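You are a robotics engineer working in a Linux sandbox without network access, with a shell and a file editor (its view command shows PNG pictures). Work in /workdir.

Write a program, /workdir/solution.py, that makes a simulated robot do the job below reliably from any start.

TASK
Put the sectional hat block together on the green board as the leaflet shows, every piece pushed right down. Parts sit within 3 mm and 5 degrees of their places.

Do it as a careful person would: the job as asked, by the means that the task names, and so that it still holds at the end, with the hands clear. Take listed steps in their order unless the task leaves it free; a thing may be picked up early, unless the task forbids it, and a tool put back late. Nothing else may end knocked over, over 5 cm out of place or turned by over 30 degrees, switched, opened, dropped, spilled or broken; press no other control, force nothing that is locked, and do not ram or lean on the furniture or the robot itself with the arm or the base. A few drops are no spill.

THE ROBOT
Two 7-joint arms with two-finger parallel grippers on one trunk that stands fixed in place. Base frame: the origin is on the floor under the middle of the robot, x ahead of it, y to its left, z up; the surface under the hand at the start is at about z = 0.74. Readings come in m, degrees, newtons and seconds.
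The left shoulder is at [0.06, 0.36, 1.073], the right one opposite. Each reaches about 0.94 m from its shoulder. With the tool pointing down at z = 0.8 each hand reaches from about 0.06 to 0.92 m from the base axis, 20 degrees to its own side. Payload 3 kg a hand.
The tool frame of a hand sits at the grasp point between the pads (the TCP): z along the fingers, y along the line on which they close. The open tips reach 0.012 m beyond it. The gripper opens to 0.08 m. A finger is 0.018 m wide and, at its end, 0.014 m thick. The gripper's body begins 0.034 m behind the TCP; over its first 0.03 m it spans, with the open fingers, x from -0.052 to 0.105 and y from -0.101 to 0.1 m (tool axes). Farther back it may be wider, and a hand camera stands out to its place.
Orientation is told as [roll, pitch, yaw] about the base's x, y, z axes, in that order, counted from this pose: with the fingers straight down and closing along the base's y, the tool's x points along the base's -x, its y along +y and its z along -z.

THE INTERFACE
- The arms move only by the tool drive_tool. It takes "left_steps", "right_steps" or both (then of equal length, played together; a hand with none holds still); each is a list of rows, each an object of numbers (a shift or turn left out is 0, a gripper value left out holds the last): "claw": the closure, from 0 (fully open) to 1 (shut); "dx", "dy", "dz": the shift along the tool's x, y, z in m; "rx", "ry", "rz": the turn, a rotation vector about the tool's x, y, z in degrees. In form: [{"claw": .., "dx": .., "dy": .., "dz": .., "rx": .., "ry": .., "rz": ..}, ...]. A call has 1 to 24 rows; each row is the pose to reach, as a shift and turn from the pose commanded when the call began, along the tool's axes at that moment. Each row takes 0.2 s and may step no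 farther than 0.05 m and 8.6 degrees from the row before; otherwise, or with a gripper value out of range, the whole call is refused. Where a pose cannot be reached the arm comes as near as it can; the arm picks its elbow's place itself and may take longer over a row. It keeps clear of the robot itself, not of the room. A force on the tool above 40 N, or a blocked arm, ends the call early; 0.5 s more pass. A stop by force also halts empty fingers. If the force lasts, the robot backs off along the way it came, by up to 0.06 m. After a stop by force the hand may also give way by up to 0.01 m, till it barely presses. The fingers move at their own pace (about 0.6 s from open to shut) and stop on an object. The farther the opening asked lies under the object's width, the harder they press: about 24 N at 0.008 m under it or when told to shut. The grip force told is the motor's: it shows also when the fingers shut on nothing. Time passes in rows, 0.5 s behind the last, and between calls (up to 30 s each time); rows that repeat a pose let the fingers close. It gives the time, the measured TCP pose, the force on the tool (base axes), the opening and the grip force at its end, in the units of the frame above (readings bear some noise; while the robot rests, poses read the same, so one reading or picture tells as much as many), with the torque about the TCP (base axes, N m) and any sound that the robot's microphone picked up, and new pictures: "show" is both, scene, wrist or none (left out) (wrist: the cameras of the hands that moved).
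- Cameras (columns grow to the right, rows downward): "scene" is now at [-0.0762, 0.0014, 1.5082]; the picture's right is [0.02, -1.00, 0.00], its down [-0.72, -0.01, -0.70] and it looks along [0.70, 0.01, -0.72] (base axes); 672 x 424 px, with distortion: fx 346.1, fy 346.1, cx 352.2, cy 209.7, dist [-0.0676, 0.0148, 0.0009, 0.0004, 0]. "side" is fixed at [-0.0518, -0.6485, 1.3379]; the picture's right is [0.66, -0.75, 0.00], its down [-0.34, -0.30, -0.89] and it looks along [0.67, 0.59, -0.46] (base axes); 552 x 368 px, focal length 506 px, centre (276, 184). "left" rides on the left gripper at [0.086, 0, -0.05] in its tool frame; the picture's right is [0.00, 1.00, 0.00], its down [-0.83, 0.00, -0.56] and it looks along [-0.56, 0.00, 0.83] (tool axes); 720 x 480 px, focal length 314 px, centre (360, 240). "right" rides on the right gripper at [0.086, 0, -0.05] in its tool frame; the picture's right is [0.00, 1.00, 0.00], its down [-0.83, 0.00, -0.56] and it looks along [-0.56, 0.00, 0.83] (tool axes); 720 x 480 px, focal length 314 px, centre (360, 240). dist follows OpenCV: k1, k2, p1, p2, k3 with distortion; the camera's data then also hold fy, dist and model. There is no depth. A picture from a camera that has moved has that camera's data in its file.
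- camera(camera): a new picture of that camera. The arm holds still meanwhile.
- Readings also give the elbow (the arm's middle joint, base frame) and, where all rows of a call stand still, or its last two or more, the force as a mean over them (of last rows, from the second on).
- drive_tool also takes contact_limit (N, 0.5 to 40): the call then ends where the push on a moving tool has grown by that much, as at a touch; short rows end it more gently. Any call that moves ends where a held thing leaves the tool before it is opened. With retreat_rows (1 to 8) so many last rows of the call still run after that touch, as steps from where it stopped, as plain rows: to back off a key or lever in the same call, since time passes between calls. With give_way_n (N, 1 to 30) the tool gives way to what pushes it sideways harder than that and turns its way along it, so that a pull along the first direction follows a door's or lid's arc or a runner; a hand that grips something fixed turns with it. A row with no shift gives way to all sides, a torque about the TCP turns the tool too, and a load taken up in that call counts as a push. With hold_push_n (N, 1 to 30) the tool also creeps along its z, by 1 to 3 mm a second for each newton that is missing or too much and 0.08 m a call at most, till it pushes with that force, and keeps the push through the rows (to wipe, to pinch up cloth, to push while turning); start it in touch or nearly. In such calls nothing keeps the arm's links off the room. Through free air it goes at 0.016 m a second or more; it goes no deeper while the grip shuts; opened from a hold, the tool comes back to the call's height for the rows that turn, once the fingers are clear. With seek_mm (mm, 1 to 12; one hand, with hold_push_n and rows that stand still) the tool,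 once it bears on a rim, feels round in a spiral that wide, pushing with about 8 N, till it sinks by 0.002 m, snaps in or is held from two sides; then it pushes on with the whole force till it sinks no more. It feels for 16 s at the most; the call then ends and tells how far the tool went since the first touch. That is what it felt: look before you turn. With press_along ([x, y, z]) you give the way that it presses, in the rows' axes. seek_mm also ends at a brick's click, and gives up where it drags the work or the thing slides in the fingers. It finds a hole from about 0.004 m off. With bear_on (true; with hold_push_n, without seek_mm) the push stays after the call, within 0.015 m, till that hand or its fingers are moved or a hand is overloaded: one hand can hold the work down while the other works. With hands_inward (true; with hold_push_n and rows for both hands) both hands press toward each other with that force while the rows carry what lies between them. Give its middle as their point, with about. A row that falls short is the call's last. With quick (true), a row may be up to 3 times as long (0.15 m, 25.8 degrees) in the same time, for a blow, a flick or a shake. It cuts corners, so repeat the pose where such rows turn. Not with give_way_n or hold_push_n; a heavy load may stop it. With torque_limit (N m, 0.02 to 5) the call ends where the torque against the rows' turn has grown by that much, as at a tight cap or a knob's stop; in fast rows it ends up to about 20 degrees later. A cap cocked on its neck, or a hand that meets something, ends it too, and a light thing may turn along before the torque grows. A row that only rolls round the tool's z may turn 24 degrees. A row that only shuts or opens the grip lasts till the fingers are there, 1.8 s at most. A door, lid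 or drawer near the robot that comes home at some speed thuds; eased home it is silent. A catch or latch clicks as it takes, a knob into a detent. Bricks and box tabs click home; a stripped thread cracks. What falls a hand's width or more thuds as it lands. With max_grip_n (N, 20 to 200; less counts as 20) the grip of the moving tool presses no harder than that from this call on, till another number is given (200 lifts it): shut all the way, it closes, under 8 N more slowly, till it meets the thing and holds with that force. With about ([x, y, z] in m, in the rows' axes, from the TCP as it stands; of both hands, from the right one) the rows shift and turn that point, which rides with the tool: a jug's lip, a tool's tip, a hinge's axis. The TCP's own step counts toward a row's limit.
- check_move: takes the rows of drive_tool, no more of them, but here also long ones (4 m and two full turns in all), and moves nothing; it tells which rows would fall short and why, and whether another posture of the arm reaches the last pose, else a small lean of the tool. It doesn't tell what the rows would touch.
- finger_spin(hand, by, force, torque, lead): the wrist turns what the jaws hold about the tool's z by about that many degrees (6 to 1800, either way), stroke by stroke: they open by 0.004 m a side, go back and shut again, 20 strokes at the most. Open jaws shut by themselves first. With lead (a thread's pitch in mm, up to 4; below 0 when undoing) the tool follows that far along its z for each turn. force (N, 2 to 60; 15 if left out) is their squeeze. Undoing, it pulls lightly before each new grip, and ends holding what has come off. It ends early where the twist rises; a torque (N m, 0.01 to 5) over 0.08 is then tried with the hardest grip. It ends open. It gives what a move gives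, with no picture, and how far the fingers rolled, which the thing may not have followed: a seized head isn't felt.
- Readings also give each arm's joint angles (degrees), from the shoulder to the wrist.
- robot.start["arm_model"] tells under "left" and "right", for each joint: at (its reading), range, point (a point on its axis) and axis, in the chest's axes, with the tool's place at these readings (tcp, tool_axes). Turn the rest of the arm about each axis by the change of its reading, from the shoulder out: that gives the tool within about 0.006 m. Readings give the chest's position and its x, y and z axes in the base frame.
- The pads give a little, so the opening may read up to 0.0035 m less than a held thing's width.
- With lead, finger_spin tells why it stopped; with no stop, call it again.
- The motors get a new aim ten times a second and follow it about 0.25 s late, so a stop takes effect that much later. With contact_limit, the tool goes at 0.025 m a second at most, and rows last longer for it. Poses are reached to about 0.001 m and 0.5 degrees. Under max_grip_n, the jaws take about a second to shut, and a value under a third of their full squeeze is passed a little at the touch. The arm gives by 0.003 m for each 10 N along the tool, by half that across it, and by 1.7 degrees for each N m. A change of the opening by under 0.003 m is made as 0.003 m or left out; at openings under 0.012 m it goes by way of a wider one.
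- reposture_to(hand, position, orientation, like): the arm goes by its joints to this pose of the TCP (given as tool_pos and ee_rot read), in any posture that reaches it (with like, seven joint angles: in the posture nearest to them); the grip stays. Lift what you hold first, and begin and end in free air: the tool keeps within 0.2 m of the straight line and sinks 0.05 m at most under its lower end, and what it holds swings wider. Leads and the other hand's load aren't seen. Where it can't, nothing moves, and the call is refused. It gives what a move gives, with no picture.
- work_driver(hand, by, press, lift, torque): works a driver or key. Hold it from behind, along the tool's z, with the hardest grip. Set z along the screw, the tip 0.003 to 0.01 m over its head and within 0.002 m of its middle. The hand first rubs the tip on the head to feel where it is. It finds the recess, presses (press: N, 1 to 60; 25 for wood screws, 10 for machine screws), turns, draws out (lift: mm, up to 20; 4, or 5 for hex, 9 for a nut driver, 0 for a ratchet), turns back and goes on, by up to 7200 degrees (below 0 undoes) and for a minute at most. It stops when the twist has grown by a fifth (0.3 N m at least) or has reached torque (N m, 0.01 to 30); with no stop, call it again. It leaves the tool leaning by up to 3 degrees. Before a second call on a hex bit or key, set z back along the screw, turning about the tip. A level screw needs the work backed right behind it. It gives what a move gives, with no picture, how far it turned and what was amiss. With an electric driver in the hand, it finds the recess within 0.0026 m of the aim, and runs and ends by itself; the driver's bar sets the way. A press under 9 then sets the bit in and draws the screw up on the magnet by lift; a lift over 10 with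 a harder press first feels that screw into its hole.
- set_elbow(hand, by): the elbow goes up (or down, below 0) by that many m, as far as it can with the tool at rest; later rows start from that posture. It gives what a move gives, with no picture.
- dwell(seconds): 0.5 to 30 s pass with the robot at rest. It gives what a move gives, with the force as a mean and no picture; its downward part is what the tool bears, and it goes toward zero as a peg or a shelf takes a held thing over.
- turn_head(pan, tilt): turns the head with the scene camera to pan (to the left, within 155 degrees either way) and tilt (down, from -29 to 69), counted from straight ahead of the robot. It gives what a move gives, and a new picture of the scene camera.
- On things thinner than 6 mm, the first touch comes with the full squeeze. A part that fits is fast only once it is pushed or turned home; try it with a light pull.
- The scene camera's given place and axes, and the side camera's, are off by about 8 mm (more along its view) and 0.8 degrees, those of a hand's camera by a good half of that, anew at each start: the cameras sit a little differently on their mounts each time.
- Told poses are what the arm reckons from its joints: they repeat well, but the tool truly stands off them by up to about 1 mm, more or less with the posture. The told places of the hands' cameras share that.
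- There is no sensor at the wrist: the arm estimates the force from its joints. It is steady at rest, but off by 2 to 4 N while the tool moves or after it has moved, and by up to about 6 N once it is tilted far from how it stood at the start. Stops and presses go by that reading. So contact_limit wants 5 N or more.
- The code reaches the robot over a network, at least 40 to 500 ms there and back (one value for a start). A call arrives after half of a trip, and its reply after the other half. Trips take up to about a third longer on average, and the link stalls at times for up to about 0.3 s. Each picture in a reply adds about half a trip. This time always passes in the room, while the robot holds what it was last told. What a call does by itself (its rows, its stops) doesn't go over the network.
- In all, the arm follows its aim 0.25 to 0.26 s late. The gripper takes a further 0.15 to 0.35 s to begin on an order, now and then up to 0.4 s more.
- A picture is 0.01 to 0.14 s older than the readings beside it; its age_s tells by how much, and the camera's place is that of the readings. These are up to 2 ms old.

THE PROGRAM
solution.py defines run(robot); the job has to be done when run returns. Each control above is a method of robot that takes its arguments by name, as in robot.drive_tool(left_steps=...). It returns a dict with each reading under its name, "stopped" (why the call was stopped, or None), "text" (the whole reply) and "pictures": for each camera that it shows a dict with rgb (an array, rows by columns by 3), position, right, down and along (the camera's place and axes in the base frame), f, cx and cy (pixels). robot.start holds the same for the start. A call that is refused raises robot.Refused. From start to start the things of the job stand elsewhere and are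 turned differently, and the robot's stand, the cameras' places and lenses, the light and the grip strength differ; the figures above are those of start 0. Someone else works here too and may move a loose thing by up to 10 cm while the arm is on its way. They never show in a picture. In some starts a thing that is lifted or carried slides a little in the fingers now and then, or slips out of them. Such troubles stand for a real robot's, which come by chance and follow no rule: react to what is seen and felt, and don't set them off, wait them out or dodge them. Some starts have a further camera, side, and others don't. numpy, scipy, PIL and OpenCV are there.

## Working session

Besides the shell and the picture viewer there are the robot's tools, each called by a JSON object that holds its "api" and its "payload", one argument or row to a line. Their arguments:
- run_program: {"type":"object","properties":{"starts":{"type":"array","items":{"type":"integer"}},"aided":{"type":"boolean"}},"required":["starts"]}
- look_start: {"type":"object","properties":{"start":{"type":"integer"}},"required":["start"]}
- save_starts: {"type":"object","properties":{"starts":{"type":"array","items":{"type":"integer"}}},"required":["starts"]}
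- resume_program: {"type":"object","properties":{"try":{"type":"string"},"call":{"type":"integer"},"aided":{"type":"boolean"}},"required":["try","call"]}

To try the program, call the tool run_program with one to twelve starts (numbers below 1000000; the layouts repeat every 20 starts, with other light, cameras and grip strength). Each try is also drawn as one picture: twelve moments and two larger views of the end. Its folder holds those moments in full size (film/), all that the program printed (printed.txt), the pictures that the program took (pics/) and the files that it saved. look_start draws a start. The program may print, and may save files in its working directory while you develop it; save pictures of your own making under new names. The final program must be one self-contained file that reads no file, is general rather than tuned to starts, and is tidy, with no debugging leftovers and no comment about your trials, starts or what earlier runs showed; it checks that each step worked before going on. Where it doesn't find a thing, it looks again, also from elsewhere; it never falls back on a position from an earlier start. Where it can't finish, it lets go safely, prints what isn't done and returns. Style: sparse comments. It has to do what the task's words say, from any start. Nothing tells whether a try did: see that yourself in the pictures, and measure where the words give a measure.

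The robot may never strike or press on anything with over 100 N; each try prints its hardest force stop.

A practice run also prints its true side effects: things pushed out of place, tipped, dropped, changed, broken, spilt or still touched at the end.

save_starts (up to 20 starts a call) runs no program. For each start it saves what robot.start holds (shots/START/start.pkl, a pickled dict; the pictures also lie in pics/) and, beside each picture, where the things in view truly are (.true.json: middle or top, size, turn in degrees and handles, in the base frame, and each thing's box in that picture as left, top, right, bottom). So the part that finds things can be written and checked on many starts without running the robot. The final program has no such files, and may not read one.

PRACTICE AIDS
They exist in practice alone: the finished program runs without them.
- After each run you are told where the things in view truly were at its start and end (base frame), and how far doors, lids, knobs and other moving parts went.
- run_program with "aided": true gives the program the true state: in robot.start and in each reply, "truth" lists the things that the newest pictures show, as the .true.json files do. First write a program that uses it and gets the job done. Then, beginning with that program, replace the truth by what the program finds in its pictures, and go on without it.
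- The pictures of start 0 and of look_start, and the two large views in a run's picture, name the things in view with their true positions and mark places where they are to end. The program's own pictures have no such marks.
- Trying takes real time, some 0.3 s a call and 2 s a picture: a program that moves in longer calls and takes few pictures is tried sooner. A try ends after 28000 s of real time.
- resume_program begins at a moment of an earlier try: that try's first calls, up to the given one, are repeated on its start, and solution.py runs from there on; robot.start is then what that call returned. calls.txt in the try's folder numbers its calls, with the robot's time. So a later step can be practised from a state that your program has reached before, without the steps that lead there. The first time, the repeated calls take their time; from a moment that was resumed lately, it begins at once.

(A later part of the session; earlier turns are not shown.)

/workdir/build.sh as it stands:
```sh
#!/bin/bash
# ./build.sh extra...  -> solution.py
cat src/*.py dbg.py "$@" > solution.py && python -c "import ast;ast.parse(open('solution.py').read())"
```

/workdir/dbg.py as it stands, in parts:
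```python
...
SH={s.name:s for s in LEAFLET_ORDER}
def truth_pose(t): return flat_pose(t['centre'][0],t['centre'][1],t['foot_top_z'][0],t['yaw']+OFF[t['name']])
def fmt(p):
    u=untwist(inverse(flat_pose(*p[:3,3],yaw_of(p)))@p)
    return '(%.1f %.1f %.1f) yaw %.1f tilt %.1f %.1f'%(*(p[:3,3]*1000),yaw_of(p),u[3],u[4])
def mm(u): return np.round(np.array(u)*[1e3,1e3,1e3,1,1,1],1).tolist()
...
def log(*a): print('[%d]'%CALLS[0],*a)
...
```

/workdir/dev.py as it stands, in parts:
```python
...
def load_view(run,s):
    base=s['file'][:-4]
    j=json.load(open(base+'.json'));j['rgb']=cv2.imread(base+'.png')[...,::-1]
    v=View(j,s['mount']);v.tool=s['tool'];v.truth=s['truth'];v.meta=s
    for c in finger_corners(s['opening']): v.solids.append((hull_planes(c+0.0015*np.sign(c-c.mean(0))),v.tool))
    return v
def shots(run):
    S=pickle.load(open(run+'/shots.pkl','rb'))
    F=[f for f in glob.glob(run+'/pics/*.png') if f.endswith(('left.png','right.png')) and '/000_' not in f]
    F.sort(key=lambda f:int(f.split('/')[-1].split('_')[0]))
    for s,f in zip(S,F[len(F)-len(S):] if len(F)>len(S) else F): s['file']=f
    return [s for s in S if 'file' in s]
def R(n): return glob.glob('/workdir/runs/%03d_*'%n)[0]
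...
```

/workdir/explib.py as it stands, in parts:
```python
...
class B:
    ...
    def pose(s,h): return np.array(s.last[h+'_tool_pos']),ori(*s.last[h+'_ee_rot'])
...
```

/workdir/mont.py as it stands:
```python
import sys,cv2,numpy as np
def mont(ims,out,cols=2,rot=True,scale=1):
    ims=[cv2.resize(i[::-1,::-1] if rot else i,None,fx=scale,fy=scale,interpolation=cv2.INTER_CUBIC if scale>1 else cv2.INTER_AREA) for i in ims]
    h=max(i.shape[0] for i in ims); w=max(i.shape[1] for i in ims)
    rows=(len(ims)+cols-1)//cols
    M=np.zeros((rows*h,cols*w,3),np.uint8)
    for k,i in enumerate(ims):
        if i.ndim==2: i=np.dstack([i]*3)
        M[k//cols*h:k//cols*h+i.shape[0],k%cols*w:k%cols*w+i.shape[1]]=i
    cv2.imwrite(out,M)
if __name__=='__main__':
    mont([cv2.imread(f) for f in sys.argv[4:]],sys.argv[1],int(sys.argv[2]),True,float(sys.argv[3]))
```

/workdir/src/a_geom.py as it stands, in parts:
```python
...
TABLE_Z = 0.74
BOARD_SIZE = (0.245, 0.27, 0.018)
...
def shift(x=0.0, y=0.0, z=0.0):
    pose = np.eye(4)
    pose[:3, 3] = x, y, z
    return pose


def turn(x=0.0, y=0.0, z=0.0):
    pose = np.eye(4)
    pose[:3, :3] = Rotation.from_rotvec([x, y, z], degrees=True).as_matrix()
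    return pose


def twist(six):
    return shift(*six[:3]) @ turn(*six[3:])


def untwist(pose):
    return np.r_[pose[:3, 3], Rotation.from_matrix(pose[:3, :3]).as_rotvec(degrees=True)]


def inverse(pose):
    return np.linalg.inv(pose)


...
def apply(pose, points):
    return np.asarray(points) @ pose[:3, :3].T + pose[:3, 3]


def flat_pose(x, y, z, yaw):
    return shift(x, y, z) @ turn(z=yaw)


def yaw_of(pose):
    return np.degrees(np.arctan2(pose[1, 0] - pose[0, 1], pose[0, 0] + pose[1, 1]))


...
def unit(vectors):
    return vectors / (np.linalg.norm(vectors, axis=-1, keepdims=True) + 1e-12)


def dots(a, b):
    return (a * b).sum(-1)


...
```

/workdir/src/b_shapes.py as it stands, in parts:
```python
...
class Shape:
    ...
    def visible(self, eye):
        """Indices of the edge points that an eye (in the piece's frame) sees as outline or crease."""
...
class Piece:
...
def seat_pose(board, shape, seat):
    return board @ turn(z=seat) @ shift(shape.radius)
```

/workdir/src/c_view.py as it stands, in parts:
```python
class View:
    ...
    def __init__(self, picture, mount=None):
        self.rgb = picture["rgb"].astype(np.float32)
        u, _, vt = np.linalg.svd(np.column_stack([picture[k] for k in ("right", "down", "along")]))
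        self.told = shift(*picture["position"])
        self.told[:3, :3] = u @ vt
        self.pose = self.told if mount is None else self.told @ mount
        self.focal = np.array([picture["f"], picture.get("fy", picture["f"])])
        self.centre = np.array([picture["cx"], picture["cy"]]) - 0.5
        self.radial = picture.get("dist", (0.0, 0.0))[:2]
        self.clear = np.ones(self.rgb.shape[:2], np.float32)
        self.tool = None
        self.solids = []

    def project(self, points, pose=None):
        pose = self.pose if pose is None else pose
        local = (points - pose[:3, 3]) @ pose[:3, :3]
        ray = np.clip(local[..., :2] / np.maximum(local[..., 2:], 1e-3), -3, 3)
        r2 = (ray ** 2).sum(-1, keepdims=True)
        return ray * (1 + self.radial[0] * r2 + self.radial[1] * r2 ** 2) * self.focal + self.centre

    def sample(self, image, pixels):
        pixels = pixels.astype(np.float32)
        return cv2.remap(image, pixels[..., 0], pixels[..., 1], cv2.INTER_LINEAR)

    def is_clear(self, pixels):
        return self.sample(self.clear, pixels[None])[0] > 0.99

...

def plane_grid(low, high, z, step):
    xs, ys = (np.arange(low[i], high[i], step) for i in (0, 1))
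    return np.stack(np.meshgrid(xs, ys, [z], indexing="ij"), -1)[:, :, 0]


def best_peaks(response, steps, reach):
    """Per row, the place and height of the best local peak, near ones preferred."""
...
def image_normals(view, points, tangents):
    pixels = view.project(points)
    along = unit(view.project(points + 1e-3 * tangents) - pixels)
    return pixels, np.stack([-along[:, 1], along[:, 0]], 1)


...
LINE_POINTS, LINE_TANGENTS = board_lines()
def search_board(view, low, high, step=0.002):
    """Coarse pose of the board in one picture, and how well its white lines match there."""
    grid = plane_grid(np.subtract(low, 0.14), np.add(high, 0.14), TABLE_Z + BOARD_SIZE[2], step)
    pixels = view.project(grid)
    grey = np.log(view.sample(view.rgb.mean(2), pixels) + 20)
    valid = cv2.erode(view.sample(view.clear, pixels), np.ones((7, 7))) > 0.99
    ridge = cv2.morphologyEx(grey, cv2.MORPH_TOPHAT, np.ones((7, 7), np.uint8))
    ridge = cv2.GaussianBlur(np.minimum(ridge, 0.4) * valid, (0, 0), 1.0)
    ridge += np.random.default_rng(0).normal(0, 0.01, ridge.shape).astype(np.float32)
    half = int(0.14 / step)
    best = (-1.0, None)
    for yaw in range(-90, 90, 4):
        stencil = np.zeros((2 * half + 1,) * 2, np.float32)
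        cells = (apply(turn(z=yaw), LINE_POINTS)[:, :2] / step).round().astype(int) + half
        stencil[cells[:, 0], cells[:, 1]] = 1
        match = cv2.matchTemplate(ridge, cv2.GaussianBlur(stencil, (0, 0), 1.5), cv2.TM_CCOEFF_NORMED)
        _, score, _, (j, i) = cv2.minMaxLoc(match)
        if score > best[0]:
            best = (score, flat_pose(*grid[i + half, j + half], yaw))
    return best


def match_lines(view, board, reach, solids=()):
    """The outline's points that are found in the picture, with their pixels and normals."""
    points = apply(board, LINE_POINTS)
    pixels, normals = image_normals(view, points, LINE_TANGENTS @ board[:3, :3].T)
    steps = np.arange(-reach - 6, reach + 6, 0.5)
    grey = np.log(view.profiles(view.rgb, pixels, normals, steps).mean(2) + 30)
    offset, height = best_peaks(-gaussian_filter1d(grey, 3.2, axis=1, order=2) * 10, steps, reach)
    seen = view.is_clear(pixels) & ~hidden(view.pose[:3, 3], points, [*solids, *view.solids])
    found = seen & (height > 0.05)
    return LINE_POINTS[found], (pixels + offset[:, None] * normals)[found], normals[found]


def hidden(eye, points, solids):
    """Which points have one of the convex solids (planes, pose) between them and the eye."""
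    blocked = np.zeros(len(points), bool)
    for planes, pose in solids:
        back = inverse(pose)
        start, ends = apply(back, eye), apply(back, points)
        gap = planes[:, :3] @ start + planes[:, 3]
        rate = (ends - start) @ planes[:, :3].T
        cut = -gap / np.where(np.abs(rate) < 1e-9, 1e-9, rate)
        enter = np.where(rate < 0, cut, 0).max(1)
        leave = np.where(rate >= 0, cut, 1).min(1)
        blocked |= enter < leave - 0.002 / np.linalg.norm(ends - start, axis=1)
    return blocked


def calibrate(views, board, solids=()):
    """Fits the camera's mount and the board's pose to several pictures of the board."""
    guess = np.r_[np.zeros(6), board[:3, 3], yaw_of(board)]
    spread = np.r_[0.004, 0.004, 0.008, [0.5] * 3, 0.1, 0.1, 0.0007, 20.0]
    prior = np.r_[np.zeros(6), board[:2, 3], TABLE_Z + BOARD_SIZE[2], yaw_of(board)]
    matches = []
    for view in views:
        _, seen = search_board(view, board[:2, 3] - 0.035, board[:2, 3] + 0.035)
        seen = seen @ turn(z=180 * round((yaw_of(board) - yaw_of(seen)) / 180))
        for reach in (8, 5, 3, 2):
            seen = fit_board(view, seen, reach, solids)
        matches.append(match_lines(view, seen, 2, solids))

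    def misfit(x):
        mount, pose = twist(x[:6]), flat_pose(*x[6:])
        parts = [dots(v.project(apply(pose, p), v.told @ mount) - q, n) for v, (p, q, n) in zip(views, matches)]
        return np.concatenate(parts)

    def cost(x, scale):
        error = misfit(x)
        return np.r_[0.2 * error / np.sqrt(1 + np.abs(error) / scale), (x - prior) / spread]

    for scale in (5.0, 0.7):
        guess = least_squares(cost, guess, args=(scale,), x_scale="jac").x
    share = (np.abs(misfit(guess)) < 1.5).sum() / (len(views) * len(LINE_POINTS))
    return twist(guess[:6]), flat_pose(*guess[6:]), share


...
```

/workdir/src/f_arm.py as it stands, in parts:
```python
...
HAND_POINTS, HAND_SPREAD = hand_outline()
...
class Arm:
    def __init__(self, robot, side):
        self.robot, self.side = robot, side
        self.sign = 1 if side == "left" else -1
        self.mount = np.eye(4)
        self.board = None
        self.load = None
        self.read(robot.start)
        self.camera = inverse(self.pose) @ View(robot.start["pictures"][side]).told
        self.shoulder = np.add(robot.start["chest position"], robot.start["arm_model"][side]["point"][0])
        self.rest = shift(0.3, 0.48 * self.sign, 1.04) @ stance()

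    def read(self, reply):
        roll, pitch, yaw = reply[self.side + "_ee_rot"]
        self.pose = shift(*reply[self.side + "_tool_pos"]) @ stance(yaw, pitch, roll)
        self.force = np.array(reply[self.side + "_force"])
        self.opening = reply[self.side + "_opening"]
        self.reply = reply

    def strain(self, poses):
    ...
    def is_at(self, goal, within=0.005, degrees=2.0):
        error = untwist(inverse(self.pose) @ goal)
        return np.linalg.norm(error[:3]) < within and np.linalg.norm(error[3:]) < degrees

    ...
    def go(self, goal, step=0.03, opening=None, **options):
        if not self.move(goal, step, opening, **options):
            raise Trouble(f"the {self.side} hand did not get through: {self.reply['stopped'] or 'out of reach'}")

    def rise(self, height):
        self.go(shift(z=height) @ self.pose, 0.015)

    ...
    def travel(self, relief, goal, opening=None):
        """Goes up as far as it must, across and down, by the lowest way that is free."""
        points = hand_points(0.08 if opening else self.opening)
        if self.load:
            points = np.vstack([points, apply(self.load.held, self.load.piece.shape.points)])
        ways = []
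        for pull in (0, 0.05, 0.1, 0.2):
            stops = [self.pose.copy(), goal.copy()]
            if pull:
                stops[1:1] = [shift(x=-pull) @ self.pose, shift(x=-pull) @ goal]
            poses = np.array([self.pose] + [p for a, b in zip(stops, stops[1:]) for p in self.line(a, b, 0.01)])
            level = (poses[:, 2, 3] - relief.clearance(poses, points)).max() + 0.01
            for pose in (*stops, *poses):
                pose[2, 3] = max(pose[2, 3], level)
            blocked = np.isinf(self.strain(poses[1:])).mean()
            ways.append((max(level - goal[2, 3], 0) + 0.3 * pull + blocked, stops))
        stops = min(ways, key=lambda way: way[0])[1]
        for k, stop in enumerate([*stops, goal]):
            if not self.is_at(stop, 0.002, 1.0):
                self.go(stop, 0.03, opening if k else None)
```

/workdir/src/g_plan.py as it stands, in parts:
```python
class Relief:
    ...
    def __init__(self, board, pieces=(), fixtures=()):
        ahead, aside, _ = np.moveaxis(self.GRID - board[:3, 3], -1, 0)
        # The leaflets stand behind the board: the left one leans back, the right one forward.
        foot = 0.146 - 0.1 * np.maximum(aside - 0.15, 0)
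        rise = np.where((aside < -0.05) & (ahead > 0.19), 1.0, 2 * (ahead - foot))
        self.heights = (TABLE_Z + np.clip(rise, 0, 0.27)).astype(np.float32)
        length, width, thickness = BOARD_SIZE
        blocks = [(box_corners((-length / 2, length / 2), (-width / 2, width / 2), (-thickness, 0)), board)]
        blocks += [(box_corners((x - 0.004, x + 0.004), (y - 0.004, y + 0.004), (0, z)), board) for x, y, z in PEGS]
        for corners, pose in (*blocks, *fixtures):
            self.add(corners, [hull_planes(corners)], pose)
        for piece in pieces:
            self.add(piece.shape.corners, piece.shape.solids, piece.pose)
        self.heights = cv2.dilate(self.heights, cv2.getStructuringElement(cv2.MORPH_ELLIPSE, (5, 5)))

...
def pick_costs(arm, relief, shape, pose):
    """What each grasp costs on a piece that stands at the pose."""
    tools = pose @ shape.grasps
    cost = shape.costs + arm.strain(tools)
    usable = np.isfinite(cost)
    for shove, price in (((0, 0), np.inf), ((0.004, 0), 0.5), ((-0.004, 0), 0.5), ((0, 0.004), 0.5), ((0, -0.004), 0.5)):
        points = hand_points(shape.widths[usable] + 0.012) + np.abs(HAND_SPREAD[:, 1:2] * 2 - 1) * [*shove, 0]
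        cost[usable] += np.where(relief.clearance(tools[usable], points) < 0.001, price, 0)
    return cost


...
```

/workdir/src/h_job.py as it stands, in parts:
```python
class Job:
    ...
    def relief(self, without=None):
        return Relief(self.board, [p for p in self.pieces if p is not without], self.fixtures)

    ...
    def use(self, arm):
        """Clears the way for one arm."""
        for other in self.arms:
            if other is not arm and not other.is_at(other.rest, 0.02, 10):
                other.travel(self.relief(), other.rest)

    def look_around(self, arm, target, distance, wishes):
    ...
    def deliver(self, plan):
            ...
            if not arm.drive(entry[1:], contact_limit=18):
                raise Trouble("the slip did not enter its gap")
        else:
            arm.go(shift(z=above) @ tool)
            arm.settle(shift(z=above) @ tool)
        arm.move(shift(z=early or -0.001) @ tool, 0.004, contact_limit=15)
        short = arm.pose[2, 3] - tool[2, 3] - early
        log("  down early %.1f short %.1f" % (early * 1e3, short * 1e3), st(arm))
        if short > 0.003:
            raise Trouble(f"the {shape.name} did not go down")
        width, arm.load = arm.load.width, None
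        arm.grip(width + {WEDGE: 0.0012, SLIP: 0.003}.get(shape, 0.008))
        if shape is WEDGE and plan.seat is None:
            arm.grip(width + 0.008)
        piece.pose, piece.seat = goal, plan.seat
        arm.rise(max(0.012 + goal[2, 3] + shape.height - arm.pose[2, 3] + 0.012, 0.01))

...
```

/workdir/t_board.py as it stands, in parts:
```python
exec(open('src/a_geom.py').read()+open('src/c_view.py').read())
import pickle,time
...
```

```bash
cd /workdir && grep " l " runs/011_start1/joints.txt | awk 'NR<=24 || NR%4==0' | sed 's/drive l //; s/,//g'; echo; grep " r " runs/011_start1/joints.txt | awk 'NR<=14 || NR%5==0' | sed 's/drive r //; s/,//g'
```

```text
1 [483 44 1040] [0 0 0] [32 -1 5 125 0 56 37] el [119 315 1391]
2 [300 480 1040] [0 0 0] [1 -58 -26 166 -24 71 -6] el [-171 399 1301]
6 [566 -20 986] [0 0 0] [34 19 3 105 -1 56 38] el [209 254 1344]
8 [542 -26 932] [0 -15 0] [41 18 -2 120 -18 31 54] el [193 247 1349]
10 [602 -49 938] [0 10 -75] [29 36 12 85 -14 68 -30] el [271 223 1281]
12 [570 -42 937] [0 12 -150] [20 26 22 106 -28 48 -91] el [243 259 1324]
14 [505 294 1026] [0 15 -150] [2 -19 8 149 -11 38 -132] el [36 349 1399]
16 [541 281 1025] [0 15 -75] [-5 -3 19 128 -13 63 -54] el [122 339 1393]
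18 [562 310 1025] [0 15 0] [-8 4 14 118 0 72 5] el [164 355 1383]
20 [509 286 1025] [0 0 50] [-8 -13 17 140 5 53 56] el [69 336 1399]
22 [300 480 1040] [0 0 0] [-15 -54 -12 167 -10 67 -18] el [-146 323 1323]
40 [543 365 892] [-1 -10 -157] [34 12 -35 133 14 48 -169] el [198 325 1367]
41 [585 344 868] [0 -12 176] [31 22 -30 123 14 50 -192] el [241 298 1338]
43 [585 343 793] [0 -12 176] [29 32 -26 122 20 43 -196] el [280 281 1301]
45 [585 344 787] [0 -12 176] [28 33 -26 122 21 42 -196] el [283 281 1298]
46 [585 344 787] [0 -12 176] [28 33 -26 122 21 42 -196] el [283 281 1298]
47 [584 342 757] [0 -12 176] [26 37 -23 120 22 40 -197] el [299 278 1280]
48 [585 342 757] [0 -12 176] [26 37 -23 120 22 40 -197] el [298 278 1281]
49 [585 343 756] [0 -12 176] [26 37 -23 120 22 40 -197] el [299 279 1280]
50 [585 343 757] [0 -12 176] [26 37 -23 120 22 40 -197] el [299 277 1280]
51 [585 343 757] [0 -12 176] [26 37 -23 120 22 40 -197] el [299 278 1280]
53 [584 342 805] [0 -12 176] [29 30 -27 122 19 44 -195] el [273 282 1308]
54 [495 -18 806] [-1 -12 -96] [64 32 -23 122 48 30 -93] el [189 166 1302]
55 [496 -19 785] [0 -12 -95] [62 34 -21 120 50 28 -94] el [198 158 1290]
60 [497 -19 785] [0 -12 -94] [63 35 -21 121 50 27 -93] el [196 157 1289]
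64 [497 -30 815] [0 0 -94] [74 35 -32 118 30 36 -72] el [167 143 1293]
68 [503 -70 884] [0 10 -94] [82 36 -40 106 18 54 -60] el [146 134 1292]
106 [580 262 791] [0 0 -174] [120 -67 -110 124 -80 61 -116] el [278 583 1170]
111 [579 261 764] [0 0 -173] [122 -69 -113 123 -83 59 -115] el [286 580 1156]
116 [580 261 817] [0 0 -173] [119 -66 -107 125 -78 64 -117] el [272 584 1180]
120 [597 -61 846] [0 0 -26] [164 -89 -93 90 -89 87 48] el [386 369 1072]

3 [451 -288 1092] [0 0 0] [5 -28 5 143 2 64 8] el [-13 -360 1391]
4 [299 -480 1040] [0 0 0] [-12 -55 -15 167 -13 67 -15] el [-153 -338 1320]
23 [565 -30 986] [0 0 0] [16 15 18 112 -6 53 37] el [206 -291 1357]
25 [536 -28 931] [0 -15 0] [22 13 14 128 -25 29 55] el [190 -287 1364]
27 [596 -5 939] [0 10 75] [13 31 26 97 -21 65 -28] el [272 -273 1305]
29 [563 -13 937] [0 12 150] [2 22 36 115 -33 46 -90] el [239 -304 1340]
31 [506 -354 1026] [0 15 150] [-16 -21 19 151 -3 36 -145] el [29 -324 1396]
33 [541 -340 1024] [0 15 75] [-29 -6 35 131 -12 60 -62] el [113 -335 1394]
35 [564 -371 1025] [0 15 0] [-31 4 30 118 -2 72 1] el [162 -373 1383]
37 [510 -344 1025] [0 0 -50] [-36 -17 37 141 13 54 42] el [66 -302 1394]
39 [300 -479 1040] [0 0 0] [-30 -54 4 167 3 66 -29] el [-115 -253 1327]
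71 [480 17 906] [1 27 158] [12 18 35 127 -58 44 -68] el [209 -280 1352]
72 [535 169 870] [0 36 -154] [18 42 32 103 -89 27 -90] el [295 -237 1263]
74 [536 168 794] [0 36 -155] [22 50 27 98 -98 25 -82] el [315 -217 1219]
76 [537 168 788] [0 36 -155] [22 51 27 98 -99 25 -81] el [316 -214 1215]
81 [537 168 757] [1 36 -154] [24 55 25 95 -102 26 -78] el [321 -205 1194]
88 [676 23 788] [-2 38 114] [26 63 22 67 -59 75 -48] el [330 -191 1147]
93 [676 23 784] [-2 38 114] [27 64 21 66 -59 75 -47] el [329 -190 1145]
98 [687 -30 795] [0 6 144] [0 56 37 86 -47 51 -89] el [360 -312 1193]
```

```bash
cd /workdir && python - <<'EOF'
s=open('src/g_plan.py').read()
s=s.replace("foot = 0.146","foot = 0.156").replace("np.abs(HAND_SPREAD[:, 1:2] * 2 - 1) * [*shove, 0]","(HAND_SPREAD[:, 1:2] == 0) * [*shove, 0]")
open('src/g_plan.py','w').write(s)
s=open('src/f_arm.py').read()
s=s.replace('''        self.opening = reply[self.side + "_opening"]
''','''        self.opening = reply[self.side + "_opening"]
        self.joints = reply[self.side + "_joint angles"]
''')
s=s.replace('''    def rise(self, height):''','''    def lift_elbow(self):
        """Long moves let the elbow wander sideways; this brings it back up."""
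        x, y, _ = unit((self.pose[:3, 3] - 0.207 * self.pose[:3, 2] - self.shoulder) * [1, 1, 0])
        if abs(np.dot(self.reply[self.side + "_elbow"] - self.shoulder, [-y, x, 0])) > 0.06:
            self.read(self.robot.set_elbow(hand=self.side, by=0.3))

    def is_twisted(self):
        return abs(self.joints[2]) > 55

    def park(self, relief):
        """Goes to the resting place and takes the arm's natural posture there."""
        if not self.is_at(self.rest, 0.02, 10):
            try:
                self.travel(relief, self.rest)
            except Trouble:
                if self.pose[2, 3] < 0.9:
                    raise
        if abs(self.joints[2]) > 20 or not self.is_at(self.rest, 0.02, 10):
            self.read(self.robot.reposture_to(hand=self.side, position=self.rest[:3, 3].tolist(), orientation=[0, 0, 0],
                                              like=[-20, -40, 0, 160, 0, 65, -20]))

    def rise(self, height):''')
s=s.replace('''                self.go(stop, 0.03, opening if k else None)
''','''                self.go(stop, 0.03, opening if k else None)
                self.lift_elbow()
''')
s=s.replace("self.rest = shift(0.3, 0.48 * self.sign, 1.04)","self.rest = shift(0.36, 0.48 * self.sign, 1.02)")
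open('src/f_arm.py','w').write(s)
s=open('src/h_job.py').read()
s=s.replace('''            if other is not arm and not other.is_at(other.rest, 0.02, 10):
                other.travel(self.relief(), other.rest)
''','''            if other is not arm or (other.is_twisted() and not other.load):
                other.park(self.relief())
''')
s=s.replace('''        if short > 0.003:''','''        if early + short > shape.drop + 0.003:''')
open('src/h_job.py','w').write(s)
EOF
(python t_plan.py 0 1 2 3 4 5 6 7 8 9 > tmp/a.txt & python t_plan.py 10 11 12 13 14 15 16 17 18 19 > tmp/b.txt; wait); cat tmp/a.txt tmp/b.txt | grep -v time| cut -c1-135 | sed 's/\[0\] == //; s/ piece//; s/from.*//; s/early//' | grep -v -e --- | awk '{c=$0; sub(/.*cost /,"",c); if (c+0>6) print}'; ./build.sh aid.py
```

```text
  0.7 long brim seat 0 left cost 6.2 G [3.0, 44.0, 23.0] yaw -70 pitch -18 
 10.4 long brim seat 0 right cost 6.3 G [6.0, 34.0, 19.0] yaw 105 pitch 30 
  9.0 crown side seat 0 right cost 6.8 G [-3.0, 0.0, 81.0] yaw 0 pitch -18 
```

{"api": "run_program", "payload": {
  "starts": [1],
  "aided": true
}}

```text
start 1: the program ran to its end; ended at 307 s after 185 calls; force stops 0; side effects: hb end0 is still touched; picture: runs/012_start1/film.png
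truly, at the start (base frame, m): long brim piece middle [0.59, 0.17, 0.752], turned 0.0 degrees; short brim piece middle [0.59, 0.25, 0.752], turned 90.0 degrees; crown end piece middle [0.543, -0.234, 0.777], turned -88.0 degrees; crown side piece middle [0.66, -0.253, 0.777], turned 83.0 degrees; sizing slip middle [0.521, -0.413, 0.782], turned -87.0 degrees; long brim piece middle [0.574, 0.333, 0.752], turned 1.0 degrees; short brim piece middle [0.621, 0.436, 0.752], turned 86.0 degrees; crown end piece middle [0.52, -0.329, 0.777], turned -104.0 degrees; crown side piece middle [0.62, -0.514, 0.777], turned 73.0 degrees; sizing slip middle [0.522, -0.449, 0.782], turned -87.0 degrees; crown wedge middle [0.655, -0.348, 0.777], turned -108.0 degrees; slip holder middle [0.522, -0.43, 0.751], turned -87.0 degrees; leaflet middle [0.832, 0.18, 0.873], turned -89.0 degrees
truly, at the end (base frame, m): long brim piece middle [0.506, -0.03, 0.77], turned 90.0 degrees; short brim piece middle [0.592, -0.127, 0.77], turned -90.0 degrees; crown end piece middle [0.594, 0.029, 0.844], turned 90.0 degrees; crown side piece middle [0.66, -0.253, 0.777], turned 83.0 degrees; sizing slip middle [0.521, -0.413, 0.782], turned -87.0 degrees; long brim piece middle [0.677, -0.03, 0.77], turned -89.0 degrees; short brim piece middle [0.592, 0.067, 0.77], turned 91.0 degrees; crown end piece middle [0.52, -0.329, 0.777], turned -104.0 degrees; crown side piece middle [0.62, -0.514, 0.777], turned 73.0 degrees; sizing slip middle [0.522, -0.449, 0.782], turned -87.0 degrees; crown wedge middle [0.655, -0.348, 0.777], turned -108.0 degrees; leaflet middle [0.832, 0.18, 0.873], turned -89.0 degrees; slip holder middle [0.522, -0.43, 0.751], turned -87.0 degrees; grooved post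 middle [0.995, 0.105, 0.816], turned 0.0 degrees; leaflet middle [0.826, -0.32, 0.873], turned 90.0 degrees; post holder middle [0.995, 0.195, 0.755], turned 90.0 degrees
0411
[62]   down early 0.0 short 1.0 F [9.0, 1.9, 1.2] open 41.1 t 114
[67]   press [0 0] 0.6 F [-0.5, 1.5, 6.9] open 0.0 t 123
[70]   truth [-0.1, -0.0, -0.0, 0.0, 0.0, -0.1] 0
[70] == long brim piece seat 0 left cost 4.5 G [3.0, 43.0, 18.0] yaw -70 pitch -12 from (574.0 333.0 740.0) yaw 91.0 til
[72]    short: left hand out of reach, approached as far as the arm can: row 1
[76]   pre [-0.0, 0.7, -0.6, -0.1, 0.0, -0.1] 0.76
[84]   shut [1.3, -0.2, -0.1, -0.3, 0.1, -0.3] 0.71 0.04
[88]   held [0.2, -0.4, -0.4, -0.1, 0.0, -0.0] 0.79 0.04
[92]   down early 7.0 short -0.7 F [0.8, -0.6, -1.5] open 40.0 t 157
[97]   press [30  0] 0.4 F [-2.5, 1.6, 5.5] open 0.0 t 167
[100]   truth [-0.3, -0.3, -0.0, 0.0, 0.0, 0.9] 0
[100] == short brim piece seat -90 left cost 2.2 G [12.0, -10.0, 25.0] yaw -97 pitch 0 from (590.0 250.0 740.0) yaw 90.0 til
[104]   pre [0.2, 0.8, -0.5, -0.0, 0.0, 0.2] 0.81
[112]   shut [1.0, -0.0, -0.1, -0.0, 0.0, 0.1] 0.77 0.04
[116]    short: left hand out of reach, approached as far as the arm can: row 1
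[117]   held [0.0, -0.0, -0.1, 0.0, 0.1, 0.1] 0.77 0.04
[122]   down early 1.3 short -0.4 F [-0.9, 2.5, -0.6] open 40.0 t 208
[127]   press [0 0] 0.4 F [-2.9, 2.4, 4.8] open 0.0 t 216
[130]   truth [-0.5, 0.2, -0.0, 0.0, 0.0, -0.1] 0
[130] == short brim piece seat 90 left cost 3.8 G [12.0, 12.0, 28.0] yaw -83 pitch -24 from (621.0 436.0 740.0) yaw 86.0 til
[135]   pre [-0.6, 0.2, -0.7, -0.1, 0.0, -0.4] 0.79
[143]   shut [1.6, 0.4, 0.2, -0.2, 0.5, -0.2] 0.87 0.04
[146]    short: left hand out of reach, approached as far as the arm can: row 1
[147]   held [-0.0, -0.0, -0.0, 0.1, -0.2, -0.2] 0.83 0.04
[152]   down early 0.0 short -0.4 F [0.1, 0.5, 1.5] open 40.0 t 255
[157]   press [0 0] 0.5 F [-3.3, 2.1, 8.9] open 0.0 t 264
[160]   truth [-0.8, 0.4, -0.0, 0.0, 0.0, -0.1] 0
[160] == crown end piece seat 90 left cost 0.0 G [0.0, 0.0, 52.0] yaw -90 pitch 0 from (543.0 -234.0 740.0) yaw -88.0 t
[163]    short: left hand out of reach, approached as far as the arm can: row 1
[166]   pre [0.4, 0.3, 0.3, -0.1, 0.0, -0.2] 0.88
[174]   shut [1.7, 0.0, -0.4, -0.2, 0.2, -0.3] 0.92 0.0581
[178]   held [-0.1, 0.2, -0.1, 0.2, -0.0, -0.2] 0.93 0.0581
[183]    stop: stopped in row 8 (left hand): the force on the tool changed by as much as was asked; the commanded pose now lies on the row's line, as far along as th
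[183]   down early 0.0 short 18.3 F [-0.4, -0.1, -1.7] open 58.1 t 305
[183] TROUBLE the crown end piece did not go down
[185] cpu 16.082229566000002
```

```bash
cd /workdir && python - <<'EOF'
s=open('src/c_view.py').read()
i=s.index('def match_lines');j=s.index('def hidden')
hid=s[j:s.index('def calibrate')]
head=s[:i]
open('src/c_view.py','w').write(head+hid.rstrip()+'\n')
open('src/d_fit.py','w').write('''

# Model points with the pixels and normals at which they were found, how clearly, and the search width.
Match = namedtuple("Match", "points pixels normals strength width")


def match_marks(view, pose, points, tangents, reach, solids, respond):
    """Searches across each point's line, within reach (m), for the best peak of a response."""
    eye, world = view.pose[:3, 3], apply(pose, points)
    pixels, normals = image_normals(view, world, tangents @ pose[:3, :3].T)
    seen = np.nonzero(view.contains(pixels))[0]
    seen = seen[~hidden(eye, world[seen], [*solids, *view.solids])]
    if len(seen) < 5:
        return []
    pixels, normals = pixels[seen], normals[seen]
    width = np.clip(reach * view.focal[0] / np.linalg.norm(world[seen] - eye, axis=1), 1.5, 25)
    steps = np.arange(-width.max() - 6, width.max() + 6, 0.5)
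    offset, height = best_peaks(respond(view.profiles(pixels, normals, steps)), steps, width)
    return [Match(points[seen], pixels + offset[:, None] * normals, normals, np.clip(height - 0.3, 0, 1), width)]


def ridge_response(colours):
    return -150 * gaussian_filter1d(np.log(colours.mean(2) + 30), 3.2, axis=1, order=2)


def edge_response(colours):
    slope = gaussian_filter1d(colours, 2.0, axis=1, order=1)
    tint = slope - slope.mean(2, keepdims=True)
    return 50 * np.sqrt(slope.mean(2) ** 2 + 2 * (tint ** 2).sum(2)) / (colours.mean((1, 2))[:, None] + 25)


def match_piece(view, shape, pose, reach, solids):
    index = shape.visible(apply(inverse(pose), view.pose[:3, 3]))
    return match_marks(view, pose, shape.points[index], shape.tangents[index], reach, solids, edge_response)


def match_board(view, board, reach, seated=(), solids=()):
    """Finds the white lines and the edges of the seated pieces; all points are in the board's frame."""
    placed = [Piece(p.shape, seat_pose(board, p.shape, p.seat)) for p in seated]
    solids = [*solids, *(solid for piece in placed for solid in piece.solids())]
    widened = [(planes - [0, 0, 0, 0.003], pose) for planes, pose in solids]
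    matches = match_marks(view, board, LINE_POINTS, LINE_TANGENTS, reach, widened, ridge_response)
    for piece in placed:
        matches += [match._replace(points=apply(inverse(board) @ piece.pose, match.points))
                    for match in match_piece(view, piece.shape, piece.pose, reach, solids)]
    return matches


def pose_rows(view, pose, points, normals):
    """How far points move along their image normals per unit of twist in the pose's frame."""
    world = apply(pose, points)
    base = view.project(world)
    slope = np.stack([dots(view.project(world + 1e-5 * pose[:3, i]) - base, normals) for i in range(3)], 1) / 1e-5
    return np.c_[slope, np.cross(points, slope) * np.pi / 180]


def fit(matcher, pose, views, spread, reaches):
    """Draws a pose onto the marks found in the views; spread says how free its six components are.
    Returns the pose and the share of the marks that the pictures bear out."""
    prior, spread, support = pose, np.asarray(spread, float), 0.0
    for reach in reaches:
        found = [(view, match) for view in views for match in matcher(view, pose, reach)]
        if not found:
            return pose, 0.0
        strength, width = (np.concatenate([match[k] for _, match in found]) for k in (3, 4))
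        rows = np.vstack([pose_rows(view, pose, m.points, m.normals) for view, m in found]) * spread
        for _ in range(4):
            errors = np.concatenate([dots(view.project(apply(pose, m.points)) - m.pixels, m.normals) for view, m in found])
            weights = 0.5 * strength / (1 + (errors / np.maximum(0.25 * width, 0.5)) ** 2)
            pull = rows.T @ (weights * errors) + untwist(inverse(prior) @ pose) / spread
            pose = pose @ twist(-spread * np.linalg.solve(rows.T @ (rows * weights[:, None]) + np.eye(6), pull))
        support = np.mean(strength * np.exp(-0.5 * errors ** 2))
    return pose, support


def fit_piece(shape, pose, views, spread, reaches, solids=()):
    return fit(lambda view, at, reach: match_piece(view, shape, at, reach, solids), pose, views, spread, reaches)


def fit_board(board, views, spread, reaches, seated=(), solids=()):
    return fit(lambda view, at, reach: match_board(view, at, reach, seated, solids), board, views, spread, reaches)


def calibrate(views, board):
    """Fits the camera's mount and the board's pose to several pictures of the empty board."""
    found = []
    for view in views:
        _, seen = search_board(view, board[:2, 3] - 0.035, board[:2, 3] + 0.035)
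        seen = seen @ turn(z=180 * round((yaw_of(board) - yaw_of(seen)) / 180))
        seen, _ = fit_board(seen, [view], [0.01, 0.01, 0.01, 1, 1, 3], (0.006, 0.004, 0.002, 0.001))
        found += [(view, match) for match in match_board(view, seen, 0.001)]
    prior = np.r_[np.zeros(6), board[:2, 3], TABLE_Z + BOARD_SIZE[2], yaw_of(board)]
    spread = np.r_[0.004, 0.004, 0.008, [0.5] * 3, 0.1, 0.1, 0.0007, 20.0]
    strength = np.concatenate([match.strength for _, match in found])

    def misfit(x):
        mount, pose = twist(x[:6]), flat_pose(*x[6:])
        return np.concatenate([dots(view.project(apply(pose, m.points), view.told @ mount) - m.pixels, m.normals)
                               for view, m in found])

    def cost(x, scale):
        error = misfit(x)
        return np.r_[0.2 * strength * error / np.sqrt(1 + np.abs(error) / scale), (x - prior) / spread]

    guess = prior
    for scale in (5.0, 0.7):
        guess = least_squares(cost, guess, args=(scale,), x_scale="jac").x
    return twist(guess[:6]), flat_pose(*guess[6:]), np.mean(strength * (np.abs(misfit(guess)) < 1.5))
''')
s=open('src/c_view.py').read()
i=s.index('    def is_clear');j=s.index('def plane_grid')
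s=s[:i]+'''    def contains(self, pixels, margin=4):
        return ((pixels > margin) & (pixels < np.array(self.rgb.shape[1::-1]) - 1 - margin)).all(-1)

    def profiles(self, pixels, normals, steps):
        """Colours along each normal, averaged over a short stretch of the edge."""
        along = np.stack([normals[:, 1], -normals[:, 0]], 1)[:, None]
        line = pixels[:, None] + steps[None, :, None] * normals[:, None]
        return sum(self.sample(self.rgb, line + k * along) for k in (-1.5, 0, 1.5)) / 3


'''+s[j:]
s=s.replace("        self.clear = np.ones(self.rgb.shape[:2], np.float32)\n","")
s=s.replace("cv2.INTER_LINEAR)","cv2.INTER_LINEAR, borderMode=cv2.BORDER_REPLICATE)")
s=s.replace("valid = cv2.erode(view.sample(view.clear, pixels), np.ones((7, 7))) > 0.99\n","").replace("        ridge = cv2.morph","    ridge = cv2.morph").replace("* valid,","* view.contains(pixels),")
open('src/c_view.py','w').write(s)
EOF
sed -n '/def search_board/,/return best/p' src/c_view.py | head -9; cat > t5.py <<'EOF'
exec(open('dev.py').read())
import sys
for n in map(int,sys.argv[1:]):
  S=shots(R(n))
  for side in ('left','right'):
    V=[load_view(n,s) for s in S if s['tag']=='find_board' and s['side']==side]
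    b=[s['board'] for s in S if s['side']==side][-1]
    m,b,sh=calibrate(V,b);print(side,mm(untwist(m)),fmt(b),round(sh,2))
  for s in S:
    if s['tag']!='refit_load': continue
    v=load_view(n,s);shape=SH[s['load'][0]]
    t0=time.time()
    p,su=fit_piece(shape,v.tool@s['load'][1],[v],[.003]*3+[3]*3,(.004,.002,.001,.001))
    seated=[Piece(SH[a],b,c) for a,b,c in s['pieces'] if c is not None]
    b,sb=fit_board(s['board'],[v],[.002,.002,.002,.15,.15,.4],(.003,.002,.001),seated,Piece(shape,p).solids())
    T=[t for t in v.truth if t['name']==shape.name];T=min(T,key=lambda t:np.linalg.norm(truth_pose(t)[:3,3]-p[:3,3]))
    print(s['call'],shape.name,s['side'],'board',fmt(b),round(sb,2),'piece-truth',((p[:3,3]-truth_pose(T)[:3,3])*1e3).round(1),'t %.1f'%(time.time()-t0))
EOF
python t5.py 12 9
```

```text
def search_board(view, low, high, step=0.002):
    """Coarse pose of the board in one picture, and how well its white lines match there."""
    grid = plane_grid(np.subtract(low, 0.14), np.add(high, 0.14), TABLE_Z + BOARD_SIZE[2], step)
    pixels = view.project(grid)
    grey = np.log(view.sample(view.rgb.mean(2), pixels) + 20)
    ridge = cv2.morphologyEx(grey, cv2.MORPH_TOPHAT, np.ones((7, 7), np.uint8))
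    ridge = cv2.GaussianBlur(np.minimum(ridge, 0.4) * view.contains(pixels), (0, 0), 1.0)
    ridge += np.random.default_rng(0).normal(0, 0.01, ridge.shape).astype(np.float32)
    half = int(0.14 / step)
left [-2.9, -0.7, -5.7, 0.4, -0.1, 0.1] (591.6 -29.9 758.0) yaw 0.1 tilt 0.0 0.0 1.0
right [-0.3, 3.2, -3.1, -0.2, -0.1, -0.1] (592.4 -30.0 757.9) yaw -0.3 tilt 0.0 0.0 1.0
57 long brim piece left board (592.5 -29.9 757.7) yaw 0.1 tilt -0.0 0.1 0.91 piece-truth [ 0.2 -0.3  1.3] t 0.0
88 long brim piece left board (591.8 -29.4 758.3) yaw -0.0 tilt -0.1 0.1 0.86 piece-truth [ 0.5 -0.9 -0.3] t 0.0
117 short brim piece left board (591.7 -30.7 758.9) yaw -0.0 tilt 0.1 -0.0 0.76 piece-truth [-0.6 -0.7 -0.2] t 0.0
147 short brim piece left board (591.2 -29.7 758.0) yaw 0.0 tilt -0.2 -0.1 0.73 piece-truth [-1.   0.7  0.8] t 0.0
178 crown end piece left board (591.1 -29.8 757.1) yaw 0.3 tilt -0.2 -0.2 0.71 piece-truth [-1.1  1.1 -0. ] t 0.1
left [-2.1, 0.2, -0.3, 0.1, 0.2, 0.2] (741.8 19.9 757.9) yaw 0.0 tilt 0.0 0.0 1.0
right [0.9, -5.3, 7.5, 0.4, 0.2, 0.1] (742.1 20.8 758.1) yaw 0.2 tilt 0.0 0.0 1.0
53 long brim piece left board (742.9 19.8 757.5) yaw 0.0 tilt 0.0 0.1 0.9 piece-truth [ 1.6 -0.3  0.1] t 0.0
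83 long brim piece left board (742.3 20.4 758.6) yaw 0.0 tilt -0.0 0.1 0.84 piece-truth [ 1.3 -1.8  3.2] t 0.0
156 short brim piece left board (742.4 18.7 757.2) yaw 0.1 tilt 0.1 -0.0 0.85 piece-truth [-0.7 -0.9 -0.5] t 0.0
```

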